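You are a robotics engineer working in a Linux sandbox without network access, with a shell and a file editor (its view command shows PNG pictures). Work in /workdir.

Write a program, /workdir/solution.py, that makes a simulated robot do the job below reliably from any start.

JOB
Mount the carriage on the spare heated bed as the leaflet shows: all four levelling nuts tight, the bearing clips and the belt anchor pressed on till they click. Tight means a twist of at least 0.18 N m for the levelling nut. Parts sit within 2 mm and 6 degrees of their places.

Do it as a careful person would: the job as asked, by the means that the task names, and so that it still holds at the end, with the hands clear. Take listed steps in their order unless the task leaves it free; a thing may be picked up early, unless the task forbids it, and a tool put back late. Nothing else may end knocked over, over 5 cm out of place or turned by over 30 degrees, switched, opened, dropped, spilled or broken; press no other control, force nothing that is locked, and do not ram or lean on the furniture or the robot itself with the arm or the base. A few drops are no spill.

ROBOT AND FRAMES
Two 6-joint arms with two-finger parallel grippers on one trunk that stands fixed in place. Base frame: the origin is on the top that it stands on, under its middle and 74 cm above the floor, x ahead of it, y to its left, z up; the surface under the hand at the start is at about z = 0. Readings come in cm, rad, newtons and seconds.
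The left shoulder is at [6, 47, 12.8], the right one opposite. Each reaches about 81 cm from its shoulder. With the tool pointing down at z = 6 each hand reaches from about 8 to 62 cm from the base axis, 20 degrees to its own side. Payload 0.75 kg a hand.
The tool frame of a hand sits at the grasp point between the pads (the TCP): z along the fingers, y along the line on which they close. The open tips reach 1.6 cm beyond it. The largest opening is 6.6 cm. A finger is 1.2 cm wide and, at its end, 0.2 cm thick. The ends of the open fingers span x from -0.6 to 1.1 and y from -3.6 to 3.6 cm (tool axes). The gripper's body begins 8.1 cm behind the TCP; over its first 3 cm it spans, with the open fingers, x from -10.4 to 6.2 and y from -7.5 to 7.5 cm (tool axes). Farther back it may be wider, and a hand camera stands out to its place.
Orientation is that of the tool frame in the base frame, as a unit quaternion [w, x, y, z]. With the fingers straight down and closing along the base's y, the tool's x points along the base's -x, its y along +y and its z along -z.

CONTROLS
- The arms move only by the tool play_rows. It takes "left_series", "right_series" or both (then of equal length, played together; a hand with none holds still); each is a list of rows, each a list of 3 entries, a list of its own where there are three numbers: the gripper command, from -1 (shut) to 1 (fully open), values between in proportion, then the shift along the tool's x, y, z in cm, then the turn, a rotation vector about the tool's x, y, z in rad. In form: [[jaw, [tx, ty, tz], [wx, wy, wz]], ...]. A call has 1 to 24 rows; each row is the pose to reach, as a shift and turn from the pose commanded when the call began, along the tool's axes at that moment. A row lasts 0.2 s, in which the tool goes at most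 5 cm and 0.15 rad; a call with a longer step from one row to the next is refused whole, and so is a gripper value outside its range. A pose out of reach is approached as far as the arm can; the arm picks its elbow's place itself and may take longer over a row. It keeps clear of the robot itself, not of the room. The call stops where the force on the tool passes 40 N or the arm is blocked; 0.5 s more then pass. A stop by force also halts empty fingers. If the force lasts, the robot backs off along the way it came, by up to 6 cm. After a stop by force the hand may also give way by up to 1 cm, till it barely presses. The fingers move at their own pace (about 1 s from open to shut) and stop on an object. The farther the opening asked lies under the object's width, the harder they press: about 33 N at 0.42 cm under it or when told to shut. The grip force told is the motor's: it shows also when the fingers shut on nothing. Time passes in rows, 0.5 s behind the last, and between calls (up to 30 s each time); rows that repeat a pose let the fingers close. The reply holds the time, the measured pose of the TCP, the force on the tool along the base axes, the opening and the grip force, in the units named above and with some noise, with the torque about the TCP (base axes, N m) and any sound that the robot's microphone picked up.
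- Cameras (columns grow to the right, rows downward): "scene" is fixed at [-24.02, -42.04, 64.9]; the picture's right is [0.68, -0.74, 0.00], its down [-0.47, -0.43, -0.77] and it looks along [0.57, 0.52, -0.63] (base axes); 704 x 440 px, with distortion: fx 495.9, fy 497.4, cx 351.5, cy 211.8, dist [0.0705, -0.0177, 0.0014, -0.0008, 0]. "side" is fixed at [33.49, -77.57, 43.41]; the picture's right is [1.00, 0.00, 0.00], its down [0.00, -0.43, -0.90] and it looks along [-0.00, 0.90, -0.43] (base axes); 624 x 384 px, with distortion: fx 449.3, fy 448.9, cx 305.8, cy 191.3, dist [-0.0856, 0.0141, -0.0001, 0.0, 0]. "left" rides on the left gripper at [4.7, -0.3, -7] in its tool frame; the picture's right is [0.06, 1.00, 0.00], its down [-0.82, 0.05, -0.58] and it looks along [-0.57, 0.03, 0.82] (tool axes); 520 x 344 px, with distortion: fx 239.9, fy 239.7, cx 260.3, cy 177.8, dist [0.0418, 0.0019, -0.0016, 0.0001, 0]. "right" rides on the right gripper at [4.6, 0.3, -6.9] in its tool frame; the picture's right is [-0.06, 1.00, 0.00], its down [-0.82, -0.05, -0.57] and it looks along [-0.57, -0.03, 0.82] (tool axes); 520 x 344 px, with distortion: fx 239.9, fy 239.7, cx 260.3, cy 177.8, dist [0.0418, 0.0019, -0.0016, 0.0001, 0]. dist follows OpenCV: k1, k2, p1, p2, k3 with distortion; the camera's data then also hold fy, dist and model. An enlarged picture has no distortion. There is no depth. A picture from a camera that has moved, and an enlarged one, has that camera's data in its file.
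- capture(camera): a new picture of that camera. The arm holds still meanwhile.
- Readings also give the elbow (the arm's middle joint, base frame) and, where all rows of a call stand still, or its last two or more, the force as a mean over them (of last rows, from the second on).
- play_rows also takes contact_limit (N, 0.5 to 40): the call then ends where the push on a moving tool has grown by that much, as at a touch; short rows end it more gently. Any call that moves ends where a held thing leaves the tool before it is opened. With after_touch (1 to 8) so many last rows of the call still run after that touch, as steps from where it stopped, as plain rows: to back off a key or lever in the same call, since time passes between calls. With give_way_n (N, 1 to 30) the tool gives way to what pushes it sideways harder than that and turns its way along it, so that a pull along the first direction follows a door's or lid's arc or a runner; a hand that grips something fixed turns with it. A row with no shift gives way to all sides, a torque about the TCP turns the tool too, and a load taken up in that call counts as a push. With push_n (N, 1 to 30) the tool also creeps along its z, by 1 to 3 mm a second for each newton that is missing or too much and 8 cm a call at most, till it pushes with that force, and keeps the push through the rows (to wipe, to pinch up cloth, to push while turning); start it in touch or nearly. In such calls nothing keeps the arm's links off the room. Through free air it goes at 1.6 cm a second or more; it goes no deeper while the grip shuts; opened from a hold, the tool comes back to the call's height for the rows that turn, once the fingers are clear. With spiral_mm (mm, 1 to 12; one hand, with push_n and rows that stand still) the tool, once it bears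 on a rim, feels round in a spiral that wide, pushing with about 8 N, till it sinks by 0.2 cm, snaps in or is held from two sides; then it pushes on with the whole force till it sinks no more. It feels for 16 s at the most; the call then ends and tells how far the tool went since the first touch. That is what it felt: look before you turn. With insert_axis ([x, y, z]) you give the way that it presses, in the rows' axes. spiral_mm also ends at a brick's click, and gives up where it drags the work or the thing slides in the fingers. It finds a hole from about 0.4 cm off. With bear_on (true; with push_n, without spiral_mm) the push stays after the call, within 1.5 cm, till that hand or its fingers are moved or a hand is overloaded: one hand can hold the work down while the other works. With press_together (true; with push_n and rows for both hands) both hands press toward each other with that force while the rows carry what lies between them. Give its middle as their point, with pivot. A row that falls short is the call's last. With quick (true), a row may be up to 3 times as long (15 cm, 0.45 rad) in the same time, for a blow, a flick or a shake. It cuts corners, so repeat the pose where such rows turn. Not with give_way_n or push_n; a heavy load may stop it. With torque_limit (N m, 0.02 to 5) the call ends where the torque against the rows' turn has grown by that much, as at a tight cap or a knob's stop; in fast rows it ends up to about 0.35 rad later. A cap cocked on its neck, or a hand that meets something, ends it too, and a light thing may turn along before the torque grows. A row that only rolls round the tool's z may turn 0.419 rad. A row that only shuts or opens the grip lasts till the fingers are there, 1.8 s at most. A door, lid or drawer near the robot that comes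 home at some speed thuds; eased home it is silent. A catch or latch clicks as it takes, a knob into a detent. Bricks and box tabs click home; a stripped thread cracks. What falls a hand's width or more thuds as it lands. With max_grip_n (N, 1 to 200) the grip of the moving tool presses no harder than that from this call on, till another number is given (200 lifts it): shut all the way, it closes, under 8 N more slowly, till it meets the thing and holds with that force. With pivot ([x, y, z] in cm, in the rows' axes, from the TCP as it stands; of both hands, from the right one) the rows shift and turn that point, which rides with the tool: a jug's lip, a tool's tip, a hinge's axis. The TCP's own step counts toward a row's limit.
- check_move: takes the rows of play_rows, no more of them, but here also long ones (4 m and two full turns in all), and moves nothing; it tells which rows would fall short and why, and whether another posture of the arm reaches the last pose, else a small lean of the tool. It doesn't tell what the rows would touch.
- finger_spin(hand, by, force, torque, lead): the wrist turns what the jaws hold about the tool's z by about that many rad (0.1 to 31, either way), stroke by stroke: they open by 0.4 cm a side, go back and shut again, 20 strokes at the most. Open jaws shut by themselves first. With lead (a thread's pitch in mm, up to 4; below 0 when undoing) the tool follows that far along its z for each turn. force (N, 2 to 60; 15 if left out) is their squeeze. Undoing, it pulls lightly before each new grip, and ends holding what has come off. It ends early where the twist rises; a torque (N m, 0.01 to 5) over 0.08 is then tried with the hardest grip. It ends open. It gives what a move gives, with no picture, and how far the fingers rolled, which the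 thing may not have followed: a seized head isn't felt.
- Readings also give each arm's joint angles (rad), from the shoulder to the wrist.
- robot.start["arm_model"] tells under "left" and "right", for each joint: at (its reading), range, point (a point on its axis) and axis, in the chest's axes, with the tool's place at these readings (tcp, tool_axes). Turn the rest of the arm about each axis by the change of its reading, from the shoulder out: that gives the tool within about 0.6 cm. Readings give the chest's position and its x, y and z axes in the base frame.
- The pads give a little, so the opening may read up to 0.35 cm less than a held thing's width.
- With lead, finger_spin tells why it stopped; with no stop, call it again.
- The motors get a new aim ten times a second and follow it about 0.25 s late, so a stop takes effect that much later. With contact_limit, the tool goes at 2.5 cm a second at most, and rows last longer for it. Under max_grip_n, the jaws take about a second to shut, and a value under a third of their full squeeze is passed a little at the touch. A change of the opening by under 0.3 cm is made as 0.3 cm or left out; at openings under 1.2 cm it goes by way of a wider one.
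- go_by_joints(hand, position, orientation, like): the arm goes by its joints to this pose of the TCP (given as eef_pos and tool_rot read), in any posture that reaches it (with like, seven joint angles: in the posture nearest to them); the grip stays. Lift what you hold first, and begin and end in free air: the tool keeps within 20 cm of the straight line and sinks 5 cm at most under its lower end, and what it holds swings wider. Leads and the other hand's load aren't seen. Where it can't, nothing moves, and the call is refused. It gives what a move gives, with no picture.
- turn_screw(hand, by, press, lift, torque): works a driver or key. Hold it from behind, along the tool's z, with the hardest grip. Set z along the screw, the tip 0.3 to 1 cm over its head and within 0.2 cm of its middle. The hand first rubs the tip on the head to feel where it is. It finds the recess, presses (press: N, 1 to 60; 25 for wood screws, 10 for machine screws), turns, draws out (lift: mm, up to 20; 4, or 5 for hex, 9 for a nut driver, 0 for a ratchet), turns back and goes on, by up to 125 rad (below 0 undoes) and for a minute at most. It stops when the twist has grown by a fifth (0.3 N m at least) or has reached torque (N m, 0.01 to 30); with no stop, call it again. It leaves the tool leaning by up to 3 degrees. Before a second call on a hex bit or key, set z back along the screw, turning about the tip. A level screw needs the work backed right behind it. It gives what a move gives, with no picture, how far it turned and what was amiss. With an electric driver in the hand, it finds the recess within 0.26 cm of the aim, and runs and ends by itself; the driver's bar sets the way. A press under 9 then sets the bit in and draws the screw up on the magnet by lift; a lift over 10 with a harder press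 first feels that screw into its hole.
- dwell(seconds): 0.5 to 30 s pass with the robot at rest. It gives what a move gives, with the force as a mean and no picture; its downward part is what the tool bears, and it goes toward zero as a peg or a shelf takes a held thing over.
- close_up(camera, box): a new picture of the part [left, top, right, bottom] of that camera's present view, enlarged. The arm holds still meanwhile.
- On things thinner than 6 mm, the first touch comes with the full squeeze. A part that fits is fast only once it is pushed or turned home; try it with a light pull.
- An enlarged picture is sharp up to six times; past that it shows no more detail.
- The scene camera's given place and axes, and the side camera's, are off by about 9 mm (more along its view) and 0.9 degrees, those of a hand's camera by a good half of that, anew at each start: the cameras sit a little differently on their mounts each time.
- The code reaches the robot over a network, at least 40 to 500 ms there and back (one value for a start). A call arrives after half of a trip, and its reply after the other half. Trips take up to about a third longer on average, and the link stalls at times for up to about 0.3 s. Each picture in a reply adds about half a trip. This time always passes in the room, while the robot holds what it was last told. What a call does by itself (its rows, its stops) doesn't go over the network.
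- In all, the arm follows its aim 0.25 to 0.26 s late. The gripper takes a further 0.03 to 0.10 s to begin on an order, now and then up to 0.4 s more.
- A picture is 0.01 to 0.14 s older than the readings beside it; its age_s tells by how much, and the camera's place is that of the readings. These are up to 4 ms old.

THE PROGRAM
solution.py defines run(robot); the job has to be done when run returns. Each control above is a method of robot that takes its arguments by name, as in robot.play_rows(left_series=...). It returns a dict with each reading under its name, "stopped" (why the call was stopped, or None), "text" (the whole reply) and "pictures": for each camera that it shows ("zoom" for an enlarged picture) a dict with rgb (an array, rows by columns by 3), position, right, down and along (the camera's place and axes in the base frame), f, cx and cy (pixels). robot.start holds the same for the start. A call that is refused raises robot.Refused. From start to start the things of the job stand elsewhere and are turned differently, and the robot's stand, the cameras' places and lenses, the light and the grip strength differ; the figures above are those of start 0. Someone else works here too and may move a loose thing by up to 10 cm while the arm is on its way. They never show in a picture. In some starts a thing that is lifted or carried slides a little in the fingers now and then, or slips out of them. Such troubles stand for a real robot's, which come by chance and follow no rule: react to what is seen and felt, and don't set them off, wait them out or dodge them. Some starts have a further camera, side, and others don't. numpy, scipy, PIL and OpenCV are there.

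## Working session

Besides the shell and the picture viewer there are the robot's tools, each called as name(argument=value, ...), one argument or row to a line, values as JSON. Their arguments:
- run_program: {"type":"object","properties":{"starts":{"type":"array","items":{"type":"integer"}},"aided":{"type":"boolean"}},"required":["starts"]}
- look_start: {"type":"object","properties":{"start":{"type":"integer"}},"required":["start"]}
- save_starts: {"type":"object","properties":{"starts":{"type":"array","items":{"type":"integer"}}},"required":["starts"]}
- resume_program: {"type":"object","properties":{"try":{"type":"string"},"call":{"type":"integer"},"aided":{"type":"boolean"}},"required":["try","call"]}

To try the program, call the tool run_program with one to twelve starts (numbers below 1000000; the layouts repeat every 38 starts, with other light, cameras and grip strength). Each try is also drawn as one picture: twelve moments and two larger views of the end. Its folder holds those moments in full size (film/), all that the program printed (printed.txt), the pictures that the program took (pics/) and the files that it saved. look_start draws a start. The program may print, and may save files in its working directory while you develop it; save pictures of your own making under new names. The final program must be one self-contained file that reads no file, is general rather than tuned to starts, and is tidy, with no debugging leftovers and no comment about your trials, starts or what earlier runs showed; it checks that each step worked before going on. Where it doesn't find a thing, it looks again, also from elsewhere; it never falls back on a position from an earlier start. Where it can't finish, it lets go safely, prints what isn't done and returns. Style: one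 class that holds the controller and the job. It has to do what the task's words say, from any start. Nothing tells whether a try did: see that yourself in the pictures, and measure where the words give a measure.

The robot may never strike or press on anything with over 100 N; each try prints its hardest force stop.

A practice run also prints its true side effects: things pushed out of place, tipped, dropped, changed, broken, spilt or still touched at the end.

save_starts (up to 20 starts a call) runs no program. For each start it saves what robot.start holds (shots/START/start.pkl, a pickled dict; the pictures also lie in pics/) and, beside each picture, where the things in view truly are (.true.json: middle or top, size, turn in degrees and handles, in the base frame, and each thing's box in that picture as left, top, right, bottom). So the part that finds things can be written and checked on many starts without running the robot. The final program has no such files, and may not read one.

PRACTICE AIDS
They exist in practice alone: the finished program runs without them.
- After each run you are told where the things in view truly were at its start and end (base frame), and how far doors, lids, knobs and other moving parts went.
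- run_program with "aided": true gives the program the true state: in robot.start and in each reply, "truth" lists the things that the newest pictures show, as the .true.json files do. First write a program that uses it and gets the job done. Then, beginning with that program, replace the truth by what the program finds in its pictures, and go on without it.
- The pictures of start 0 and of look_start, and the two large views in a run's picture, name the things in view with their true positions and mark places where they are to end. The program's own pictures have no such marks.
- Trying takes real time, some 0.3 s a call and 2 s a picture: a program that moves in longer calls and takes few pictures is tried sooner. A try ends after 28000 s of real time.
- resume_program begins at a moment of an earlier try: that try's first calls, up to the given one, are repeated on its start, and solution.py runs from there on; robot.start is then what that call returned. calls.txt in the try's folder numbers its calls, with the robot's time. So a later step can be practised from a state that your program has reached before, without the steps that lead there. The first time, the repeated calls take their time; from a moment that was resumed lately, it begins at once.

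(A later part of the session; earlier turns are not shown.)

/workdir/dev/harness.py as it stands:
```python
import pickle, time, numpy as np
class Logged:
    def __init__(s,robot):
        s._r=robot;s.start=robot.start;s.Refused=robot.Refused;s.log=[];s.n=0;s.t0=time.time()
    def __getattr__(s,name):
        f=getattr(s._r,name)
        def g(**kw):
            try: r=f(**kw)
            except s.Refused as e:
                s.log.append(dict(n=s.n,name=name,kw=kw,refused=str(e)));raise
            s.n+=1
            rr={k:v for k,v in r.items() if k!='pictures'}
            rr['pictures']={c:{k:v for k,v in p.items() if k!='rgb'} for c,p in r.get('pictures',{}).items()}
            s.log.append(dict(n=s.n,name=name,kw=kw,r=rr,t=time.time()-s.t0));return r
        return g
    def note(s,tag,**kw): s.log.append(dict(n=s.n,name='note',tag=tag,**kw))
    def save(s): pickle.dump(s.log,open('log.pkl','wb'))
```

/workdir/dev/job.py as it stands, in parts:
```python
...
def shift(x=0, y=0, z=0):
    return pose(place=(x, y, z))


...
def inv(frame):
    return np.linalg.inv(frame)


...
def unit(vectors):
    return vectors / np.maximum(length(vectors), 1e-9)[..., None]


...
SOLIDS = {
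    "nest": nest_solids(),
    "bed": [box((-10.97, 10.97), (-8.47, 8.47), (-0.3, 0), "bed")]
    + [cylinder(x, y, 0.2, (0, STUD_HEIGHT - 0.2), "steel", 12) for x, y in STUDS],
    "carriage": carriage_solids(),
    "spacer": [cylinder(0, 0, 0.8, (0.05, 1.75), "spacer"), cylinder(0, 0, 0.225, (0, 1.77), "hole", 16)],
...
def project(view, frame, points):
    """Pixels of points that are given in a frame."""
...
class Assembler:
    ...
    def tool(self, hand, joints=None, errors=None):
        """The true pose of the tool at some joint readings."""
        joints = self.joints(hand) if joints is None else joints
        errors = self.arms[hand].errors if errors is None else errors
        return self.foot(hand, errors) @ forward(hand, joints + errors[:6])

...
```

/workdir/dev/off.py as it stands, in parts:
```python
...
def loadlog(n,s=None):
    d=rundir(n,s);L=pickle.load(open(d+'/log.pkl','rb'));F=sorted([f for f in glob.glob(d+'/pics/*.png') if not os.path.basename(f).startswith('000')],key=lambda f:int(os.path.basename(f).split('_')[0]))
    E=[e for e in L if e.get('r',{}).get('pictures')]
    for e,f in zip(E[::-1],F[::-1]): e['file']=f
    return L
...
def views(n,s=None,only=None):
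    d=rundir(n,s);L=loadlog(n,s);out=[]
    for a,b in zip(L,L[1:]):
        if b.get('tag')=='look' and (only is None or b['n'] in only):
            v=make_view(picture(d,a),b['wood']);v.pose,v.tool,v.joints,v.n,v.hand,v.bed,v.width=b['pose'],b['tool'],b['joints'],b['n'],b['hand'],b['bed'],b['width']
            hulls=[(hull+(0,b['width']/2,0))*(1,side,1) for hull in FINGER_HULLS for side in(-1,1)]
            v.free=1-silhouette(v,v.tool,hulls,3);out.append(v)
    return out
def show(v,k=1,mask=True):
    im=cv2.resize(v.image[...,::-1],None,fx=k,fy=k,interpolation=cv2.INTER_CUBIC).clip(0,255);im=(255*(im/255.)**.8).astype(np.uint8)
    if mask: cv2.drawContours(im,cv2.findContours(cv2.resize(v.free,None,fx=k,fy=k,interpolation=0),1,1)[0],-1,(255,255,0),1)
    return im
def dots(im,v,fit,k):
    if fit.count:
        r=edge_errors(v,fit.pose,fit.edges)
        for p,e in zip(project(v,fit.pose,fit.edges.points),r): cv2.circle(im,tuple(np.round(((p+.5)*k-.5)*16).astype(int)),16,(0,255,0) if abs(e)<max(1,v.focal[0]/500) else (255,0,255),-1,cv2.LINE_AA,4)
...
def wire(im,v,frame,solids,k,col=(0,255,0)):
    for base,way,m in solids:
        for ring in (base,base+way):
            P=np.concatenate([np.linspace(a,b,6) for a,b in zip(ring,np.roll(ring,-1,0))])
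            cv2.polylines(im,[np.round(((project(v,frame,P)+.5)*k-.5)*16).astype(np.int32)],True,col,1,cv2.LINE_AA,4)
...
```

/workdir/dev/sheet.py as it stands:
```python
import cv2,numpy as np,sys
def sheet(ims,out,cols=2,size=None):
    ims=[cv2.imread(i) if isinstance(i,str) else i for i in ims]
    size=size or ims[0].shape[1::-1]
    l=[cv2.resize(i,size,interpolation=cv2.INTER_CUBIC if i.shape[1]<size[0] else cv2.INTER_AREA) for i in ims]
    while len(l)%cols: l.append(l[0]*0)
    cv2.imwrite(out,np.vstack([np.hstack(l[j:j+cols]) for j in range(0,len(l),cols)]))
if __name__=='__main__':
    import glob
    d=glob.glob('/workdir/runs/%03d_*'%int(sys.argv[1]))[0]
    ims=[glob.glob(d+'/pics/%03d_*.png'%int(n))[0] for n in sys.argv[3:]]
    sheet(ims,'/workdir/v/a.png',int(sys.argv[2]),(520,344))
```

```bash
cd /workdir; cat src/e_find.py; cat src/b_shapes.py; cat dev/off.py; cat mk.sh clean.sh
```

```text
    # ---- finding the parts

    def known_work(self, view):
        """The pixels in which a picture shows the carriage or what is mounted."""
        placed = [(self.bed @ part.pose, part) for part in self.mounted]
        placed += [(part.pose, part) for part in self.parts if part.rest is CARRIAGE]
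        hulls = [apply(frame, hull) for frame, part in placed for hull in part.rest.hulls]
        return silhouette(view, np.eye(4), [hull for hull in hulls if apply(inv(view.pose), hull)[:, 2].min() > 1], 3)

    def notice(self, view):
        """Brings the list of loose parts up to date with a picture."""
        work = self.known_work(view)
        for kind in RESTS:
            for border in patches(view, kind):
                loose = work[border[:, 1], border[:, 0]].mean() < 0.5 and stands_alone(view, border)
                found = guesses(view, border, kind, 0) if loose else []
                if found and found[0].share > 0.5 and self.on_table(found[0].pose[:3, 3]):
                    part = next(guess for guess in found if guess.rest is RESTS[kind][0])
                    part.range = length(part.pose[:3, 3] - view.pose[:3, 3])
                    same = [old for old in self.loose(kind) if length(old.pose[:2, 3] - part.pose[:2, 3]) < 1.5]
                    if not same and part.range < 48:
                        self.parts.append(part)
                    elif same and part.range < same[0].range:
                        vars(same[0]).update(vars(part))

    def loose(self, kind):
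        return [part for part in self.parts if part.kind == kind]

    def forget(self, part):
        self.parts = [other for other in self.parts if other is not part]

    def on_table(self, place):
        return (beside(apply(inv(self.bed), place), (12.5, 10)) > 0 and length(place[:2] - self.bed[:2, 3]) < 58
                and place[0] < np.interp(place[1], GRID, self.far_edge) + 1)

    def survey(self, hand):
        """Looks over a hand's half of the table, each time from other places."""
        if hand == "right":
            y = self.bed[1, 3] - 27
            stops = [(x, y, 0) for x in (4, 15, 26, 37, 48)]
        else:
            y = self.bed[1, 3] + 12
            stops = [(x, y, 0) for x in (50, 39, 28)] + [(25, y, 2.4), (14, y - 8, 2.4)]
        ahead, aside, turned = [(0, 0, 0), (5, 8, 0.4), (8, -8, -0.4), (-3, 0, 1.6)][self.surveys % 4]
        views = [self.look_at(hand, (x + ahead, y + aside), 23, spin + turned) for x, y, spin in stops]
        return [view for view in views if view]

    def take_stock(self, views):
        """Maps the table and lists the loose parts anew."""
        self.parts = self.loose("carriage")
        for view in views:
            view.unknown = view.free & ~self.known_work(view)
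        if not self.surveys:
            self.far_edge, self.bare = far_edge(views, self.bed[0, 3] + 13), bare_table(views)
        self.surveys += 1
        for view in views:
            self.notice(view)

    def find_carriage(self, *near):
        """Looks near some places, then over the left of the table and the bed, until the carriage is seen."""
        self.parts = [part for part in self.parts if part.kind != "carriage"]
        places = [*near, (27, 42), (20, 44), (36, 42), (26, 32), (40, 30), (48, 44), self.bed[:2, 3]]
        for spin, place in product((0, 1.2), places):
            view = self.look_at("left", place, 26, spin)
            for height in (1.6, 3.8, 0.5) if view else ():
                part = Record(kind="carriage", rest=CARRIAGE, pose=rough_carriage(view, height))
                if self.refit(view, part):
                    self.parts.append(part)
                    return
        raise RuntimeError("the carriage was not found")

    def look_for(self, hand, part):
        """Looks round the place of a part that is no longer there, from several sides if need be."""
        self.forget(part)
        if part.kind == "carriage":
            self.find_carriage(part.pose[:2, 3])
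            return
        known = len(self.loose(part.kind))
        for spin in heading(self.tool(hand) @ DOWN) + np.array([0, 1.6, -1.6, 3.1]):
            view = self.look_at(hand, part.pose[:2, 3], 21, spin, 5)
            if view:
                self.notice(view)
            if len(self.loose(part.kind)) > known:
                return


# --------------------------------------------------------------------------------- shapes

COLOURS = {"wood": (190, 135, 85), "nest": (225, 175, 105), "bed": (190, 40, 55), "black": (50, 48, 48),
           "steel": (170, 165, 160), "hole": (35, 20, 15), "spacer": (125, 48, 35), "nut": (235, 200, 50),
           "clip": (230, 105, 25), "anchor": (55, 85, 190), "bearing": (175, 170, 160)}
MATERIALS = list(COLOURS)
# The table's (log red/green, log blue/green) in a camera with no cast, and each material's stretch counted from that.
WOOD = np.array([0.29, -0.41])
CHROMA = {"wood": [(-0.03, 0.06), (0.03, -0.09)], "bed": [(0.3, 0.44), (1.3, 0.57)],
          "spacer": [(0.36, 0.12), (0.62, -0.12)], "nut": [(-0.2, -0.48), (-0.05, -1.58)],
          "clip": [(0.16, -0.13), (0.5, -0.98)], "anchor": [(-0.35, 0.82), (-0.9, 1.27)],
          "bearing": [(-0.16, 0.22), (-0.3, 0.44)]}
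HUES = list(CHROMA)


def box(xs, ys, zs, material):
    """A solid is a convex prism: its base polygon, the way to its other end, and its material."""
    (x0, x1), (y0, y1) = sorted(xs), sorted(ys)
    base = [(x0, y0, zs[0]), (x1, y0, zs[0]), (x1, y1, zs[0]), (x0, y1, zs[0])]
    return np.array(base, float), np.array([0, 0, zs[1] - zs[0]], float), material


def cylinder(x, y, radius, zs, material, sides=24):
    angles = (np.arange(sides) + 0.5) * 2 * np.pi / sides
    radius *= 1 + (np.pi / sides) ** 2 / 3
    base = np.c_[x + radius * np.cos(angles), y + radius * np.sin(angles), np.full(sides, zs[0])]
    return base, np.array([0, 0, zs[1] - zs[0]], float), material


def moved(frame, solids):
    return [(apply(frame, base), frame[:3, :3] @ way, material) for base, way, material in solids]


def nest_solids():
    """The nest in which the bed lies loose, from the middle of the bed's top; x runs along the long side."""
    solids = [box((-12.47, 12.47), (-9.97, 9.97), (-1.05, -0.3), "nest")]
    for a, b in CORNERS:
        solids += [cylinder(11.8 * a, 9.3 * b, 0.4, (-0.3, -0.25), "steel", 16),
                   box((6.03 * a, 9.47 * a), (8.57 * b, 9.77 * b), (-0.3, 0.25), "nest"),
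                   box((11.07 * a, 12.27 * a), (4.03 * b, 6.97 * b), (-0.3, 0.25), "nest")]
    return solids


def carriage_solids():
    """The carriage, from the middle of its plate's top. Of its steel parts only the tops show: their sides mirror."""
    plate = (-0.4, 0)
    solids = [box((-4, 4), (-1.4, 1.4), plate, "black"), box((-0.79, 0.79), (-0.49, 0.49), (0.8, 0.88), "steel")]
    for a in (-1, 1):
        solids += [box((-11.1, 11.1), (6.4 * a, 8.6 * a), plate, "black"),
                   box((3.5 * a, 6.9 * a), (-7, 7), plate, "black")]
    for (x, y), a in product(CRADLES, (-1, 1)):
        solids += [box((x + 0.81 * a, x + 1.09 * a), (y - 1.19, y + 1.19), (0.74, 0.78), "steel"),
                   box((x - 1.08, x + 1.08), (y + 1.26 * a, y + 1.49 * a), (0.3, 0.34), "steel")]
        solids += [box((x + 1.15 * a, x + 1.47 * a), (y + 0.88 * b, y + 1.2 * b), (0.48, 0.52), "steel")
                   for b in (-1, 1)]
    return solids


def bearing_solids():
    solids = [cylinder(0, 0, 0.75, (-1.17, 1.17), "bearing"), cylinder(0, 0, 0.6, (-1.18, 1.18), "hole", 16)]
    solids += [cylinder(0, 0, 0.755, (z - 0.06, z + 0.06), "hole") for z in (-RING, RING)]
    return moved(shift(z=0.75) @ turn(X, np.pi / 2), solids)


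BED_HEIGHT, STUD_HEIGHT, RING = 1.1, 3.6, 0.8
STUDS = [(10 * a, 7.5 * b) for a, b in CORNERS]
CRADLES = [(5.2 * a, 3.4 * b) for a, b in CORNERS]
# The small parts are drawn from the middle of their underside, as they sit in the assembly.
SOLIDS = {
    "nest": nest_solids(),
    "bed": [box((-10.97, 10.97), (-8.47, 8.47), (-0.3, 0), "bed")]
    + [cylinder(x, y, 0.2, (0, STUD_HEIGHT - 0.2), "steel", 12) for x, y in STUDS],
    "carriage": carriage_solids(),
    "spacer": [cylinder(0, 0, 0.8, (0.05, 1.75), "spacer"), cylinder(0, 0, 0.225, (0, 1.77), "hole", 16)],
    "nut": [cylinder(0, 0, 1.68, (0.01, 0.99), "nut"), cylinder(0, 0, 0.39, (0.005, 0.995), "wood", 16),
            cylinder(0, 0, 0.235, (0, 1), "hole", 16)],
    "bearing": bearing_solids(),
    "clip": [box((-1.44, 1.44), (-0.8, 0.8), (1.6, 1.88), "clip")]
    + [box((1.15 * a, 1.44 * a), (-0.8, 0.8), (0, 1.6), "clip") for a in (-1, 1)],
    "anchor": [box((-1.24, 1.24), (-0.94, 0.94), (0.005, 1.48), "anchor"),
               box((-0.9, 0.9), (-0.61, 0.61), (0, 0.5), "hole")]
    + [box((0.165 * a, 1.24 * a), (-0.94, 0.94), (1.48, 2.18), "anchor") for a in (-1, 1)],
}


def shape(solids, backdrop=()):
    """Faces and edges of some solids. Those of the backdrop only hide them or lie behind them."""
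    every = list(solids) + list(backdrop)
    faces = max(len(base) for base, _, _ in every) + 2
    normals, offsets = np.zeros((len(every), faces, 3)), np.ones((len(every), faces))
    starts, ends, owners, middles = [], [], [], []
    for k, (base, way, _) in enumerate(every):
        n, following, middle = len(base), np.roll(base, -1, 0), base.mean(0) + way / 2
        outward = unit(np.r_[np.cross(following - base, way), [-way, way]])
        anchors = np.r_[base, [base[0], base[0] + way]]
        outward *= np.sign(((anchors - middle) * outward).sum(1))[:, None]
        normals[k, :n + 2], offsets[k, :n + 2] = outward, (outward * anchors).sum(1)
        middles.append(middle)
        if k < len(solids):
            i = np.arange(n)
            starts += [base, base + way, base]
            ends += [following, following + way, base + way]
            owners += [np.c_[np.full(n, k), i, other] for other in (np.full(n, n), np.full(n, n + 1), (i - 1) % n)]
    return Record(normals=normals, offsets=offsets, starts=np.concatenate(starts), ends=np.concatenate(ends),
                  owners=np.concatenate(owners), middles=np.array(middles),
                  materials=np.array([MATERIALS.index(solid[2]) for solid in every] + [0]))


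def cast(body, eye, points):
    """The solid (-1 for none) that the ray to each point meets first, and the shade of that face."""
    rays = (points - eye).astype(np.float32)
    slope = (rays @ body.normals.reshape(-1, 3).T.astype(np.float32)).reshape(len(rays), *body.offsets.shape)
    slope[slope == 0] = 1e-9
    depth = (body.offsets - body.normals @ eye).astype(np.float32) / slope
    entries = np.where(slope < 0, depth, 0)
    near, far = entries.max(2), np.where(slope > 0, depth, 1e9).min(2)
    near = np.where((near > 0) & (near < far), near, np.inf)
    solid, ray = near.argmin(1), np.arange(len(rays))
    hit = np.isfinite(near[ray, solid])
    upward = body.normals[solid, entries[ray, solid].argmax(1), 2]
    return np.where(hit, solid, -1), np.where(hit, 0.55 + 0.45 * np.clip(upward, 0, 1), 1)


def subset(record, chosen):
    return Record(**{name: values[chosen] for name, values in vars(record).items()})


def corners_of(solids):
    return np.concatenate([np.r_[base, base + way] for base, way, _ in solids])


def resting(kind, rotation, righted=None):
    """A way for a part to lie: its pose over the point of the floor under its middle.

    A part that has tipped over has a rest to which a quarter turn rights it, and a side that then comes on top.
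    """
    corners = apply(rotation, corners_of(SOLIDS[kind]))
    low, high = corners.min(0), corners.max(0)
    frame = shift(*-(low + high)[:2] / 2, -low[2]) @ rotation
    solids = moved(frame, SOLIDS[kind])
    size = high - low
    is_round = abs(size[0] - size[1]) < 0.02
    top = righted and (rotation @ inv(righted.frame))[:3, 2]
    return Record(frame=frame, size=size, round=is_round, body=shape(solids), solids=solids, righted=righted,
                  side=righted and round(np.arctan2(top[1], top[0]) / DEG) % 360,
                  blocks=[((0, 0), size[0] / 2, size[2]) if is_round else (size[:2] / 2, 0, size[2])],
                  hulls=[corners_of([solid]) for solid in solids if solid[2] != "hole"])


def rests(kind):
    """All ways for a part to lie, the upright one first."""
    upright = resting(kind, np.eye(4))
    on_side = resting(kind, turn(X, np.pi / 2), upright)
    ways = [upright, on_side, resting(kind, turn(Y, np.pi / 2), upright), resting(kind, turn(X, np.pi), on_side)]
    return ways[:{"nut": 1, "spacer": 2, "bearing": 2}.get(kind)]


RESTS = {kind: rests(kind) for kind in ("spacer", "nut", "bearing", "clip", "anchor")}
TOOTH = (np.array([(1.49, -0.22, 0.01), (1.7, -0.085, 0.01), (1.7, 0.085, 0.01), (1.49, 0.22, 0.01)]),
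         np.array([0, 0, 0.98]), "nut")
TOOTH_ANGLE = 2 * np.pi / 14
TOOTHED_NUT = shape([cylinder(0, 0, 1.53, (0.011, 0.989), "nut", 28)] + SOLIDS["nut"][1:]
                    + [moved(turn(Z, k * TOOTH_ANGLE), [TOOTH])[0] for k in range(14)])
# The carriage is held by its post, so that is the size which a grip has to reckon with.
CARRIAGE = Record(size=np.array([1.6, 1, 0.9]), round=False, righted=None, body=shape(SOLIDS["carriage"]),
                  solids=SOLIDS["carriage"], blocks=[((11.1, 8.6), 0, 0), ((6.7, 4.9), 0, 0.9)],
                  hulls=[corners_of([solid]) for solid in SOLIDS["carriage"]])
import sys,os,glob,pickle,json; os.chdir('/workdir'); sys.path.insert(0,'/workdir/dev')
from job import *
from sheet import sheet
np.set_printoptions(precision=2,suppress=True,linewidth=200)
def rundir(n,s=None): return glob.glob('/workdir/runs/%03d_start%s*'%(n,'' if s is None else s))[0] if s is None else '/workdir/runs/%03d_start%d'%(n,s)
def loadlog(n,s=None):
    d=rundir(n,s);L=pickle.load(open(d+'/log.pkl','rb'));F=sorted([f for f in glob.glob(d+'/pics/*.png') if not os.path.basename(f).startswith('000')],key=lambda f:int(os.path.basename(f).split('_')[0]))
    E=[e for e in L if e.get('r',{}).get('pictures')]
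    for e,f in zip(E[::-1],F[::-1]): e['file']=f
    return L
def picture(d,e):
    (c,p),=e['r']['pictures'].items();p=dict(p);p['rgb']=cv2.imread(e['file'])[...,::-1];return p
def views(n,s=None,only=None):
    d=rundir(n,s);L=loadlog(n,s);out=[]
    for a,b in zip(L,L[1:]):
        if b.get('tag')=='look' and (only is None or b['n'] in only):
            v=make_view(picture(d,a),b['wood']);v.pose,v.tool,v.joints,v.n,v.hand,v.bed,v.width=b['pose'],b['tool'],b['joints'],b['n'],b['hand'],b['bed'],b['width']
            hulls=[(hull+(0,b['width']/2,0))*(1,side,1) for hull in FINGER_HULLS for side in(-1,1)]
            v.free=1-silhouette(v,v.tool,hulls,3);out.append(v)
    return out
def show(v,k=1,mask=True):
    im=cv2.resize(v.image[...,::-1],None,fx=k,fy=k,interpolation=cv2.INTER_CUBIC).clip(0,255);im=(255*(im/255.)**.8).astype(np.uint8)
    if mask: cv2.drawContours(im,cv2.findContours(cv2.resize(v.free,None,fx=k,fy=k,interpolation=0),1,1)[0],-1,(255,255,0),1)
    return im
def dots(im,v,fit,k):
    if fit.count:
        r=edge_errors(v,fit.pose,fit.edges)
        for p,e in zip(project(v,fit.pose,fit.edges.points),r): cv2.circle(im,tuple(np.round(((p+.5)*k-.5)*16).astype(int)),16,(0,255,0) if abs(e)<max(1,v.focal[0]/500) else (255,0,255),-1,cv2.LINE_AA,4)
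def hueim(v):
    hue_mask(v,'wood');c=np.array([(90,130,170),(120,0,255),(0,0,130),(0,255,255),(0,130,255),(255,0,0),(230,230,230),(0,0,0)],np.uint8)
    return c[v.hues]*v.free[...,None]
def truth(s):
    d={}
    for c in('scene','side','left','right'):
        for t in json.load(open(f'/workdir/shots/{s%38}/pics/000_{c}.true.json'))['things']: d[t['name'],tuple(t['centre'])]=t
    return list(d.values())
def fitsheet(n,s,calls,cols=2,k=1.5,out='/workdir/v/a.png',draw=True):
    L=loadlog(n,s);ims=[]
    for v in views(n,s,calls):
        im=show(v,k,False)
        for e in L:
            if draw and e.get('tag')=='fit' and e['view']==v.n: dots(im,v,Record(**e),k)
        cv2.putText(im,'%d '%v.n+' '.join('%.2f/%d'%(e['score'],e['count']) for e in L if e.get('tag')=='fit' and e['view']==v.n)[:70],(5,20),0,.6,(255,255,255),2)
        ims.append(im)
    sheet(ims,out,cols)
def wire(im,v,frame,solids,k,col=(0,255,0)):
    for base,way,m in solids:
        for ring in (base,base+way):
            P=np.concatenate([np.linspace(a,b,6) for a,b in zip(ring,np.roll(ring,-1,0))])
            cv2.polylines(im,[np.round(((project(v,frame,P)+.5)*k-.5)*16).astype(np.int32)],True,col,1,cv2.LINE_AA,4)
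def mock(bed,V=None):
    j=Assembler.__new__(Assembler);j.say=print;j.bed=bed;j.parts=[];j.mounted=[];j.far_edge=np.full(len(GRID),bed[0,3]+18)
    j.arms={h:Record(errors=np.zeros(len(ARM_SPREAD)),command=None,opening=6.6,held=None,fingers=None,sightings=[]) for h in SIDE}
    if V: j.take_stock(V)
    return j
#!/bin/bash
cd /workdir; cat src/[a-z]_*.py > dev/job.py; cat dev/job.py dev/trailer.py dev/exp/common.py dev/exp/$1.py > solution.py; python -c "import ast;ast.parse(open('solution.py').read())"; wc -l dev/job.py
#!/bin/bash
cd /workdir; cat src/[a-z]_*.py | grep -v '^ *self\.say(' > solution.py
printf '\n\ndef run(robot):\n    Assembler(robot).work()\n' >> solution.py
python -c "import solution" && wc -l solution.py; grep -n 'say\|traceback' solution.py
```

```bash
cd /workdir; grep -n "picked spacer" runs/047_start204/dev.txt; awk -F'[][ ]' '$2>=205 && $2<=330' runs/047_start204/dev.txt | grep -v "trim\|feel" | cut -c1-170
```

```text
6:[87 197s] picked spacer [ 30.84 -19.45   0.01] [0.36 0.01 2.23] 1.26 right (-10, 0) [0. 0. 0.] [-0.03 -0.04 -0.05]
39:[135 275s] picked spacer [16.95 -9.35  0.1 ] [ 0.28 -0.05  2.23] 1.26 left (-10, 0) [0. 0. 0.] [ 0.01  0.13 -0.07]
59:[172 338s] picked spacer [10.92 -1.36  0.06] [ 0.43 -0.02  2.17] 1.31 right (0, 0) [0. 0. 0.] [ 0.13  0.02 -0.03]
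83:[212 406s] picked spacer [49.56  2.52  0.03] [ 0.55 -0.08  2.31] 1.25 left (-20, 0) [0. 0. 0.] [ 0.04  0.06 -0.02]
[212 406s] picked spacer [49.56  2.52  0.03] [ 0.55 -0.08  2.31] 1.25 left (-20, 0) [0. 0. 0.] [ 0.04  0.06 -0.02]
[218 417s] held 0.81
[218 417s] gauge 0.79/48 [-0.    0.03  0.   -0.01  0.02 -0.02] [0.54 0.02 2.35] [ 15.58 -14.4 ]
[221 421s] held 0.82
[221 421s] gauge 1.00/49 [-0.06  0.09 -0.   -0.01 -0.03 -0.02] [0.43 0.02 2.57] [ 15.7  -14.48]
[222 421s] held 0.62
[222 421s] gauge 0.98/133 [-0.07  0.1  -0.   -0.01 -0.03 -0.03] [0.41 0.02 2.56] [ 15.67 -14.41]
[226 427s] stop 3.39 [0. 0.] [-1.31  0.15 -3.12]
[229 430s] held 0.85
[229 430s] gauge 1.00/49 [-0.05  0.06 -0.   -0.01 -0.03 -0.  ] [0.41 0.02 2.58] [ 15.72 -14.41]
[230 430s] held 0.56
[230 430s] gauge 0.97/138 [-0.08  0.07 -0.   -0.01 -0.03 -0.02] [0.4  0.01 2.57] [ 15.6 -14.3]
[233 436s] stop 3.37 [-0.02  0.  ] [-1.23  0.15 -3.13]
[236 439s] held 0.89
[236 439s] gauge 0.98/50 [-0.05  0.05 -0.   -0.01 -0.03 -0.03] [0.32 0.01 2.77] [ 15.66 -14.35]
[237 439s] held 0.59
[237 439s] gauge 0.97/140 [-0.08  0.06 -0.   -0.01 -0.03 -0.05] [0.3  0.02 2.74] [ 15.58 -14.19]
[247 455s] stop 3.22 [-0.04 -0.02] [-1.09  0.03 -3.03]
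[250 458s] held 0.82
[250 458s] gauge 1.00/43 [-0.05  0.07 -0.   -0.01 -0.03 -0.05] [0.23 0.03 2.93] [ 15.61 -14.22]
[251 458s] held 0.60
[251 458s] gauge 0.96/126 [-0.07  0.07 -0.   -0.01 -0.03 -0.06] [0.22 0.03 2.87] [ 15.42 -14.07]
[259 471s] stop 3.12 [ 0.   -0.08] [-1.08 -0.09 -2.93]
[262 474s] held 0.80
[262 474s] gauge 0.95/40 [-0.04  0.1  -0.   -0.01 -0.03 -0.04] [0.26 0.03 2.86] [ 15.4  -14.05]
[263 474s] held 0.61
[263 474s] gauge 0.94/132 [-0.07  0.1  -0.   -0.01 -0.03 -0.05] [0.25 0.02 2.82] [ 15.14 -13.96]
[271 488s] stop 3.20 [ 0.04 -0.08] [-1.16 -0.07 -2.98]
[274 491s] held 0.79
[274 491s] gauge 1.00/42 [-0.06  0.06 -0.   -0.01 -0.03 -0.05] [0.28 0.03 2.81] [ 15.14 -13.95]
[275 491s] held 0.64
[275 491s] gauge 0.96/132 [-0.09  0.07 -0.   -0.01 -0.03 -0.06] [0.27 0.02 2.77] [ 14.98 -13.93]
[280 499s] stop 3.23 [-0.06  0.12] [-1.03  0.07 -3.05]
[283 502s] held 0.82
[283 502s] gauge 0.98/40 [-0.03  0.07 -0.   -0.01 -0.03 -0.03] [0.29 0.02 2.77] [ 15.01 -13.92]
[284 502s] held 0.64
[284 502s] gauge 0.97/151 [-0.06  0.08 -0.   -0.   -0.03 -0.05] [0.27 0.02 2.78] [ 14.89 -13.89]
[290 512s] stop 3.25 [ 0.1 -0.1] [-1.25  0.06 -3.  ]
[293 515s] held 0.79
[293 515s] gauge 1.00/41 [-0.09  0.06 -0.   -0.01 -0.02 -0.05] [0.29 0.02 2.78] [ 14.94 -13.94]
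[294 515s] held 0.62
[294 515s] gauge 0.98/159 [-0.11  0.07 -0.   -0.01 -0.02 -0.07] [0.26 0.02 2.79] [ 14.83 -13.86]
[299 524s] stop 3.22 [-0.1   0.14] [-0.88  0.01 -3.1 ]
[302 527s] held 0.82
[302 527s] gauge 1.00/40 [-0.08  0.1  -0.   -0.01 -0.02 -0.07] [0.18 0.01 2.99] [ 14.85 -13.88]
[303 527s] held 0.63
[303 527s] gauge 0.95/138 [-0.1   0.11 -0.   -0.01 -0.02 -0.08] [0.17 0.02 2.94] [ 14.63 -13.74]
[308 535s] stop 3.09 [0.   0.18] [-0.86  0.16 -2.97]
[313 542s] sight spacer 0.19/12 [-0.43 -0.03  0.1   0.26 -0.69 -0.24]
[315 545s] sight spacer 0.08/7 [-0.13  0.03  0.04 -0.14  0.08 -0.27]
[317 548s] sight spacer 0.20/7 [-0.05 -0.04 -0.   -0.18 -0.14 -0.04]
[318 550s] AMISS spacer
[325 563s] missed 1.06 1.5953721194640713
```

```bash
cd /workdir; cat dev/att.py; cat dev/trailer.py; cat dev/exp/full.py; cat dev/exp/common.py | head -60; cat dev/sum.sh
```

```text
import glob,os,re,collections,sys
import numpy as np
H=collections.defaultdict(list)
for d in sorted(glob.glob('/workdir/runs/%s_start*'%sys.argv[1])):
    if not os.path.exists(d+'/dev.txt'): continue
    n=0;kind=None;off=None
    for l in open(d+'/dev.txt'):
        w=l.split()
        if len(w)<3: continue
        if w[2]=='picked': kind=w[3];n=0;off=None;pk=l
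        if w[2]=='gauge':
            g=re.findall(r'\[([^\]]*)\]',l); 
            if n==0: off=[float(x) for x in g[2].split()]
        if w[2]=='stop': n+=1
        if '== fitted' in l: H[kind].append((n,off,d[5:]));n=0
        if 'SET ASIDE' in l and n: H[kind].append((99,off,d[5:]))
for k in ('spacer','nut','bearing','clip'):
    b=np.array([[x[0],*x[1]] for x in H[k] if x[1]]);print(k,sorted(collections.Counter(b[:,0].astype(int).tolist()).items()))
    for col,edges in ((1,(-1,.1,.2,.3,.4,.5,1)),(3,np.r_[0,np.percentile(b[:,3],[10,30,50,70,90]),9])):
        print('   ',' | '.join('<%.2f: %d %.1f'%(hi,m.sum(),np.minimum(b[m,0],14).mean() if m.any() else 0) for lo,hi in zip(edges,edges[1:]) for m in [(b[:,col]>=lo)&(b[:,col]<hi)]))


import sys; sys.path.insert(0,'/workdir/dev')
import harness, copy, traceback
np.set_printoptions(precision=2,suppress=True,linewidth=200)
RESUME=None
class Dev(Assembler):
    def say(self,*a):
        with open('dev.txt','a') as f: print('[%d %.0fs]'%(self.robot.n,self.state['clock']),*a,file=f)
    def look(self,hand,*a,**k):
        v=super().look(hand,*a,**k);v.n=self.robot.n
        self.robot.note('look',hand=hand,pose=v.pose,tool=v.tool,joints=v.joints,width=self.width(hand),wood=v.wood,bed=self.bed);return v
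    def follow(self,hand,path,**k):
        q0=self.joints(hand);c0=self.arms[hand].command.copy();r=super().follow(hand,path,**k);h=self.arms[hand].held
        self.robot.note('follow',hand=hand,q0=q0,c0=c0,path=np.array(path),q=self.joints(hand),c=self.arms[hand].command.copy(),held=h and h.kind)
        return r
    def call(self,control,**k):
        r=super().call(control,**k)
        x={k:v for k,v in r.items() if v and not k.startswith(('left_','right_','chest','pictures','truth','text','clock','stopped in','stops so','hardest')) and 'joints allow' not in k}
        if x and 'torque grew' not in str(x): self.say('NOTE',control,str(x)[:250])
        return r
    def snapshot(self,name):
        pickle_state={k:v for k,v in vars(self).items() if k not in('robot','state')}
        harness.pickle.dump((self.robot.n,pickle_state),open('snap_%s.pkl'%name,'wb'))
    def restore(self,path):
        n,st=harness.pickle.load(open(path,'rb'));vars(self).update(st)
        for p in self.parts+self.mounted+[a.held for a in self.arms.values()]:
            if p is not None and p.kind=='carriage': p.rest=CARRIAGE
            if p is not None and p.kind in RESTS: p.rest=min(RESTS[p.kind],key=lambda r:np.abs(r.frame[:3,:3]-p.rest.frame[:3,:3]).sum())
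        self.robot.n=n
_ts=track_shape
def track_shape(view,body,*a,**k):
    f=_ts(view,body,*a,**k)
    JOB.robot.note('fit',view=getattr(view,'n',None),pose=f.pose,score=f.score,count=f.count,edges=getattr(f,'edges',None));return f
def run(robot):
    global JOB
    robot=harness.Logged(robot)
    if RESUME: JOB=job=Dev.__new__(Dev);job.robot=robot;job.state=robot.start;job.restore(RESUME)
    else: JOB=job=Dev(robot)
    try: experiment(job)
    except Exception: traceback.print_exc(file=sys.stdout)
    finally:
        robot.save();print('press',job.state.get('hardest press of base, trunk or arm so far'),'stops',job.state.get('stops so far'))
def experiment(j):
    j.work()
def setup(j):
    for h in SIDE: j.resync(h)
    for h in SIDE: j.park(h)
    j.find_bed();V=[]
    for h in SIDE:
        j.calibrate(h);j.adjust();V+=j.survey(h)
        if h=='left': c=j.find_carriage()
    j.take_stock(V)
    j.say(j.bed[:3,3],j.far_edge[20:160:5]);j.say([(p.kind,*p.pose[:2,3].round(1).tolist()) for p in j.parts])
    j.snapshot('cal')
#!/bin/bash
for d in /workdir/runs/$(printf %03d $1)_start*; do
 echo "## ${d##*/} fitted $(grep -c '== fitted' $d/dev.txt) snaps $(grep -c "heard.: .snap" $d/dev.txt) $(grep -v '^press' $d/printed.txt | head -3)"
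 grep 'missed\|ASTRAY\|AMISS\|SET ASIDE\|SLIP\|SEARCH\|NO ROOM\|RIDING\|NOTE\|found \|Error' $d/dev.txt | grep -v "heard.: .snap'}" | cut -c1-${2:-150}
done
```

```bash
cd /workdir; cat > dev/drift.py <<'E'
import glob,os,re,collections,sys
import numpy as np
np.set_printoptions(precision=2,suppress=True,linewidth=200)
R=collections.defaultdict(list)
for d in sorted(glob.glob('/workdir/runs/%s_start*'%sys.argv[1])):
    if not os.path.exists(d+'/dev.txt'): continue
    cur=None
    for l in open(d+'/dev.txt'):
        w=l.split()
        if len(w)<3: continue
        if w[2]=='picked':
            g=re.findall(r'\[([^\]]*)\]',l);st=re.search(r'(left|right) \((-?\d+)',l)
            cur=dict(d=d[14:],p=np.array([float(x) for x in g[2].split()]),lean=int(st[2]),hand=st[1],g=[],stops=[]);R[w[3]].append(cur)
        if w[2]=='gauge' and cur:
            g=re.findall(r'\[([^\]]*)\]',l);cur['g'].append(np.array([float(x) for x in g[2].split()]))
        if w[2]=='stop' and cur: cur['stops'].append((float(w[3]),len(cur['g'])))
ray=np.array([-.42,0,.907]);per=np.array([.907,0,.42])
for k in sys.argv[2:]:
    print(k)
    A=[c for c in R[k] if len(c['g'])>=3]
    for lean in sorted({c['lean'] for c in A}):
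        B=[c for c in A if c['lean']==lean]
        D=np.array([[(c['g'][0]-c['p'])@ray,(c['g'][1]-c['g'][0])@ray,(c['g'][2]-c['g'][1])@ray,(c['g'][2]-c['p'])@ray,(c['g'][2]-c['p'])@per] for c in B])
        print(' lean',lean,len(B),'median',np.median(D,0),'sd',D.std(0),'tries %.1f'%np.mean([len(c['stops']) for c in B]))
    if k=='spacer':
      for c in A:
        if len(c['stops'])>2: print(' ',c['d'],c['hand'],c['lean'],c['p'],' '.join('%.2f(%.2f)'%(h,(c['g'][n-1]-c['p'])@ray) for h,n in c['stops']))
E
python dev/drift.py '04[2-7]' spacer nut bearing clip anchor
```

```text
spacer
 lean -20 16 median [ 0.04  0.02 -0.04  0.04 -0.02] sd [0.11 0.08 0.03 0.15 0.1 ] tries 3.2
 lean -10 64 median [ 0.07  0.01  0.    0.12 -0.  ] sd [0.09 0.05 0.03 0.09 0.05] tries 1.8
 lean 0 127 median [ 0.08  0.01  0.    0.16 -0.  ] sd [0.1  0.06 0.04 0.11 0.06] tries 1.6
 lean 10 1 median [ 0.23 -0.    0.    0.23  0.1 ] sd [0. 0. 0. 0. 0.] tries 2.0
 lean 20 2 median [ 0.14  0.    0.    0.15 -0.01] sd [0.11 0.01 0.   0.12 0.01] tries 1.5
  042_start53 right -10 [0.37 0.03 2.29] 3.99(0.00) 3.96(0.00) 3.99(0.00) 3.97(0.00) 3.99(0.00) 4.00(0.00) 4.01(0.00) 3.99(0.00) 3.97(0.00) 3.99(0.00) 3.98(0.00) 3.98(0.00) 3.99(0.00) 3.98(0.00)
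  042_start89 right 0 [0.21 0.15 2.16] 3.58(0.17) 3.56(0.21) 3.10(0.21)
  042_start89 left -20 [ 0.62 -0.07  2.4 ] 3.54(0.04) 3.60(-0.04) 3.49(-0.05) 3.48(-0.02) 3.11(-0.02)
  043_start27 right 0 [ 0.33 -0.06  2.21] 3.42(0.21) 3.61(0.05) 2.82(0.13)
  043_start29 left -20 [ 0.47 -0.17  2.45] 3.52(0.05) 3.43(0.25) 3.39(0.25) 3.42(0.25) 3.43(0.23) 3.33(0.38) 3.33(0.38) 3.32(0.37) 3.36(0.39) 3.34(0.39) 3.34(0.40) 3.32(0.40) 3.31(0.41) 3.29(0.45)
  043_start30 left 0 [0.44 0.02 2.25] 3.42(0.28) 3.42(0.28) 3.47(0.21) 2.97(0.18)
  043_start30 left -20 [ 0.62 -0.12  2.29] 3.51(0.24) 3.53(0.21) 3.55(0.15) 2.93(0.13)
  043_start34 right -10 [0.43 0.04 2.33] 3.38(0.20) 3.40(0.18) 2.83(0.17)
  043_start37 left 0 [ 0.35 -0.05  2.3 ] 3.21(0.50) 3.21(0.51) 3.24(0.45) 3.25(0.44) 2.78(0.46)
  043_start48 left 0 [0.31 0.   2.31] 3.29(0.26) 3.30(0.23) 3.29(0.24) 2.99(0.25)
  045_start127 left -20 [ 0.81 -0.03  2.38] 3.53(-0.08) 3.60(-0.19) 2.99(-0.14)
  046_start141 right -10 [ 0.59 -0.04  2.32] 3.40(0.25) 3.41(0.22) 3.02(0.19)
  046_start152 right -10 [ 0.42 -0.15  2.36] 3.39(0.22) 3.38(0.22) 3.38(0.23) 3.38(0.23) 3.35(0.25) 3.36(0.24) 3.37(0.25) 2.96(0.23)
  046_start152 left 0 [ 0.33 -0.01  2.19] 3.29(0.39) 3.25(0.34) 3.43(0.18) 2.94(0.18)
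  046_start153 right -10 [0.31 0.05 2.33] 3.47(0.16) 3.31(0.33) 2.90(0.16)
  046_start153 left 0 [0.25 0.05 2.2 ] 3.32(0.22) 3.47(0.13) 2.89(0.13)
  046_start155 left 0 [0.2  0.04 2.23] 3.31(0.25) 3.17(0.40) 3.14(0.36) 2.83(0.17)
  046_start157 left 0 [0.36 0.01 2.31] 3.36(0.27) 3.20(0.44) 3.21(0.42) 2.90(0.35)
  046_start157 left 0 [0.36 0.02 2.23] 3.26(0.30) 3.30(0.25) 2.96(0.25)
  046_start159 right -10 [ 0.21 -0.08  2.19] 3.50(0.18) 3.48(0.17) 2.91(0.13)
  046_start159 left 0 [ 0.35 -0.01  2.19] 3.39(0.20) 3.51(0.16) 2.77(0.18)
  047_start141 right -10 [ 0.48 -0.09  2.26] 3.53(0.30) 3.51(0.32) 2.89(0.32)
  047_start202 right -10 [0.36 0.02 2.4 ] 3.48(0.22) 3.52(0.14) 2.75(0.12)
  047_start202 left 0 [ 0.35 -0.1   2.31] 3.34(0.20) 3.35(0.20) 2.92(0.19)
  047_start204 left -20 [ 0.55 -0.08  2.31] 3.39(0.29) 3.37(0.30) 3.22(0.50) 3.12(0.65) 3.20(0.59) 3.23(0.53) 3.25(0.54) 3.22(0.56) 3.09(0.73)
  047_start205 left 0 [ 0.31 -0.11  2.29] 3.28(0.22) 3.37(0.18) 3.31(0.14) 2.91(0.06)
  047_start205 left 0 [ 0.3  -0.05  2.14] 3.27(0.30) 3.28(0.25) 3.33(0.23) 3.23(0.32) 2.83(0.27)
  047_start208 right -10 [ 0.27 -0.02  2.3 ] 3.44(0.16) 3.41(0.15) 3.00(-0.04)
  047_start210 left 0 [ 0.31 -0.04  2.18] 3.27(0.23) 3.26(0.21) 3.34(0.17) 2.80(0.14)
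nut
 lean -20 23 median [ 0.   -0.    0.04  0.04  0.03] sd [0.06 0.03 0.03 0.06 0.07] tries 1.8
 lean -10 71 median [-0.01  0.    0.04  0.02  0.02] sd [0.04 0.02 0.02 0.04 0.05] tries 1.6
 lean 0 99 median [-0.    0.    0.04  0.04  0.01] sd [0.05 0.02 0.03 0.05 0.04] tries 1.5
 lean 10 3 median [ 0.   -0.01  0.01  0.01 -0.02] sd [0.01 0.   0.02 0.02 0.01] tries 1.0
 lean 20 2 median [-0.04  0.01 -0.   -0.04  0.02] sd [0.03 0.02 0.03 0.08 0.02] tries 1.0
bearing
 lean -10 45 median [ 0.01  0.   -0.02 -0.    0.  ] sd [0.05 0.02 0.03 0.06 0.06] tries 1.7
 lean 0 139 median [ 0.    0.   -0.02 -0.01  0.01] sd [0.03 0.02 0.02 0.05 0.04] tries 1.5
 lean 10 8 median [ 0.02  0.   -0.    0.01  0.  ] sd [0.07 0.04 0.05 0.11 0.03] tries 1.6
clip
 lean 0 189 median [-0.01 -0.02  0.   -0.02 -0.  ] sd [0.05 0.03 0.02 0.06 0.04] tries 2.2
anchor
 lean 0 45 median [-0.02  0.   -0.01 -0.03  0.01] sd [0.06 0.03 0.03 0.07 0.03] tries 1.0
```

```bash
cd /workdir; cat dev/fs.py; for s in 204 205 210 202; do grep -n "picked spacer" runs/047_start$s/dev.txt | cut -c1-120; grep "gauge" runs/047_start$s/dev.txt | awk -F'[][ ]' '$2<=330' | cut -c1-28,68-110 | head -30 | awk '{printf "%s | ", $1} END {print ""}'; done
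```

```text
from off import *
a=sys.argv;n,s=int(a[1]),int(a[2]);calls=[int(x) for x in a[3].split(',')] if len(a)>3 else None
if calls is None: print([(e['n'],e['hand'][0]) for e in loadlog(n,s) if e.get('tag')=='look'])
else: fitsheet(n,s,calls,int(a[4]) if len(a)>4 else 2,float(a[5]) if len(a)>5 else 1.3,draw=len(a)<7)
6:[87 197s] picked spacer [ 30.84 -19.45   0.01] [0.36 0.01 2.23] 1.26 right (-10, 0) [0. 0. 0.] [-0.03 -0.04 -0.05]
39:[135 275s] picked spacer [16.95 -9.35  0.1 ] [ 0.28 -0.05  2.23] 1.26 left (-10, 0) [0. 0. 0.] [ 0.01  0.13 -0.07]
59:[172 338s] picked spacer [10.92 -1.36  0.06] [ 0.43 -0.02  2.17] 1.31 right (0, 0) [0. 0. 0.] [ 0.13  0.02 -0.03]
83:[212 406s] picked spacer [49.56  2.52  0.03] [ 0.55 -0.08  2.31] 1.25 left (-20, 0) [0. 0. 0.] [ 0.04  0.06 -0.02]
[92 | [95 | [96 | [105 | [106 | [140 | [143 | [144 | [177 | [180 | [181 | [218 | [221 | [222 | [229 | [230 | [236 | [237 | [250 | [251 | [262 | [263 | [274 | [275 | [283 | [284 | [293 | [294 | [302 | [303 | 
8:[88 172s] picked spacer [ 52.8  -25.36   0.04] [ 0.44 -0.    2.28] 1.45 right (-10, 0) [0. 0. 0.] [0.01 0.01 0.  ]
34:[129 230s] picked spacer [21.66 20.13  0.03] [ 0.31 -0.11  2.29] 1.24 left (0, 0) [ 0.  0. -0.] [0.1  0.05 0.09]
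87:[194 310s] picked spacer [ 25.15 -11.21   0.06] [ 0.23 -0.24  2.11] 1.24 right (0, 0) [0. 0. 0.] [-0.25  0.05 -0.09]
109:[229 354s] picked spacer [ 41.59 -18.43   0.05] [0.26 0.   2.21] 1.31 right (0, 0) [0. 0. 0.] [-0.04 -0.03 -0.01]
116:[258 402s] picked spacer [17.82 -0.3   0.15] [ 0.3  -0.05  2.14] 1.24 left (0, 0) [0. 0. 0.] [ 0.05  0.02 -0.06]
[93 | [96 | [97 | [134 | [137 | [138 | [147 | [148 | [155 | [156 | [165 | [166 | [199 | [202 | [203 | [263 | [266 | [267 | [279 | [280 | [292 | [293 | [304 | [305 | [315 | [316 | 
7:[87 184s] picked spacer [17.86 -2.56  0.08] [0.36 0.03 2.28] 1.25 right (-10, 0) [ 0.  0. -0.] [ 0.01 -0.06 -0.01]
39:[131 243s] picked spacer [ 44.18 -23.71   0.1 ] [0.26 0.06 2.18] 1.26 right (0, 0) [0. 0. 0.] [-0.01 -0.08 -0.04]
45:[159 294s] picked spacer [14.13 -2.22  0.05] [ 0.31 -0.04  2.18] 1.25 left (0, 0) [0. 0. 0.] [ 0.04 -0.   -0.02]
101:[227 387s] picked spacer [ 18.5  -21.63   0.08] [ 0.29 -0.02  2.28] 1.25 right (0, 0) [0. 0. 0.] [-0.02  0.    0.08]
120:[259 433s] picked spacer [ 57.6  -20.58   0.05] [ 0.46 -0.04  2.47] 1.25 right (-10, 0) [0. 0. 0.] [-0.    0.04  0.1
126:[288 485s] picked spacer [14.31 -4.    0.07] [ 0.27 -0.    2.25] 1.26 left (0, 0) [0. 0. 0.] [-0.    0.03  0.05]
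[92 | [95 | [96 | [106 | [107 | [164 | [167 | [168 | [180 | [181 | [189 | [190 | [198 | [199 | [232 | [235 | [236 | [293 | [296 | [297 | [304 | [305 | 
5:[88 191s] picked spacer [21.36 -0.49  0.09] [0.18 0.01 2.24] 1.25 left (0, 0) [0. 0. 0.] [-0.04  0.11  0.04]
24:[125 256s] picked spacer [ 19.43 -23.16   0.1 ] [ 0.39 -0.01  2.22] 1.22 right (0, 0) [0. 0. 0.] [0.04 0.08 0.  ]
33:[156 311s] picked spacer [18.02 -0.28  0.16] [0.17 0.02 2.07] 1.25 left (0, 0) [0. 0. 0.] [-0.05  0.11 -0.13]
53:[190 363s] picked spacer [ 42.94 -23.15   0.11] [0.36 0.02 2.4 ] 1.25 right (-10, 0) [0. 0. 0.] [-0.06 -0.06  0.12]
96:[244 438s] picked spacer [ 27.29 -22.64   0.09] [0.25 0.11 2.3 ] 1.25 right (0, 0) [0. 0. 0.] [ 0.04 -0.11  0.08]
105:[279 497s] picked spacer [18.12 -0.13  0.09] [ 0.35 -0.1   2.31] 1.25 left (0, 0) [0. 0. 0.] [ 0.11 -0.03  0.11]
[95 | [98 | [99 | [161 | [164 | [165 | [195 | [198 | [199 | [206 | [207 | [214 | [215 | [285 | [288 | [289 | [300 | [301 | [309 | [310 | 
```

```bash
cd /workdir/dev; cat > sp.py <<'E'
from off import *
import re
def case(n,s,call,first):
    L=loadlog(n,s);v,=views(n,s,[call]);v0,=views(n,s,[first])
    F=[e for e in L if e.get('tag')=='fit' and e['view']==first]
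    return v,v0,F
ims=[]
for n,s,call,first,p in [(47,204,222,218,(.55,0,2.31)),(47,205,138,134,(.31,0,2.29)),(47,205,267,263,(.3,0,2.14)),(47,210,168,164,(.31,0,2.18)),(47,202,99,95,(.18,0,2.24)),(47,204,181,177,(.43,0,2.17))]:
    L=loadlog(n,s);v,=views(n,s,[call]);F=[e for e in L if e.get('tag')=='fit' and e['view']==call][:5]
    f=Record(**max(F,key=lambda e:e['score']))
    off=inv(v.tool)@f.pose;eye=(inv(v.tool)@v.pose)[:3,3];ray=unit(off[:3,3]-eye);up=off[:3,2]
    t=((np.array(p)-off[:3,3])@up)/(ray@up);o2=shift(*t*ray)@off
    k=2.2;im=show(v,k,False);dots(im,v,f,k);wire(im,v,v.tool@o2,SOLIDS['spacer'][:1],k,(255,255,0))
    c=(project(v,f.pose,np.array([0,0,.9]))*k).astype(int);im=im[max(0,c[1]-230):c[1]+230,c[0]-230:c[0]+230];im=cv2.resize(im,(460,460))
    cv2.putText(im,'%d %d t=%.2f %.2f'%(s,call,t,f.score),(5,20),0,.6,(255,255,255),2);ims.append(im)
sheet(ims,'/workdir/v/a.png',3)
E
python sp.py
```

```text
(no output)
```

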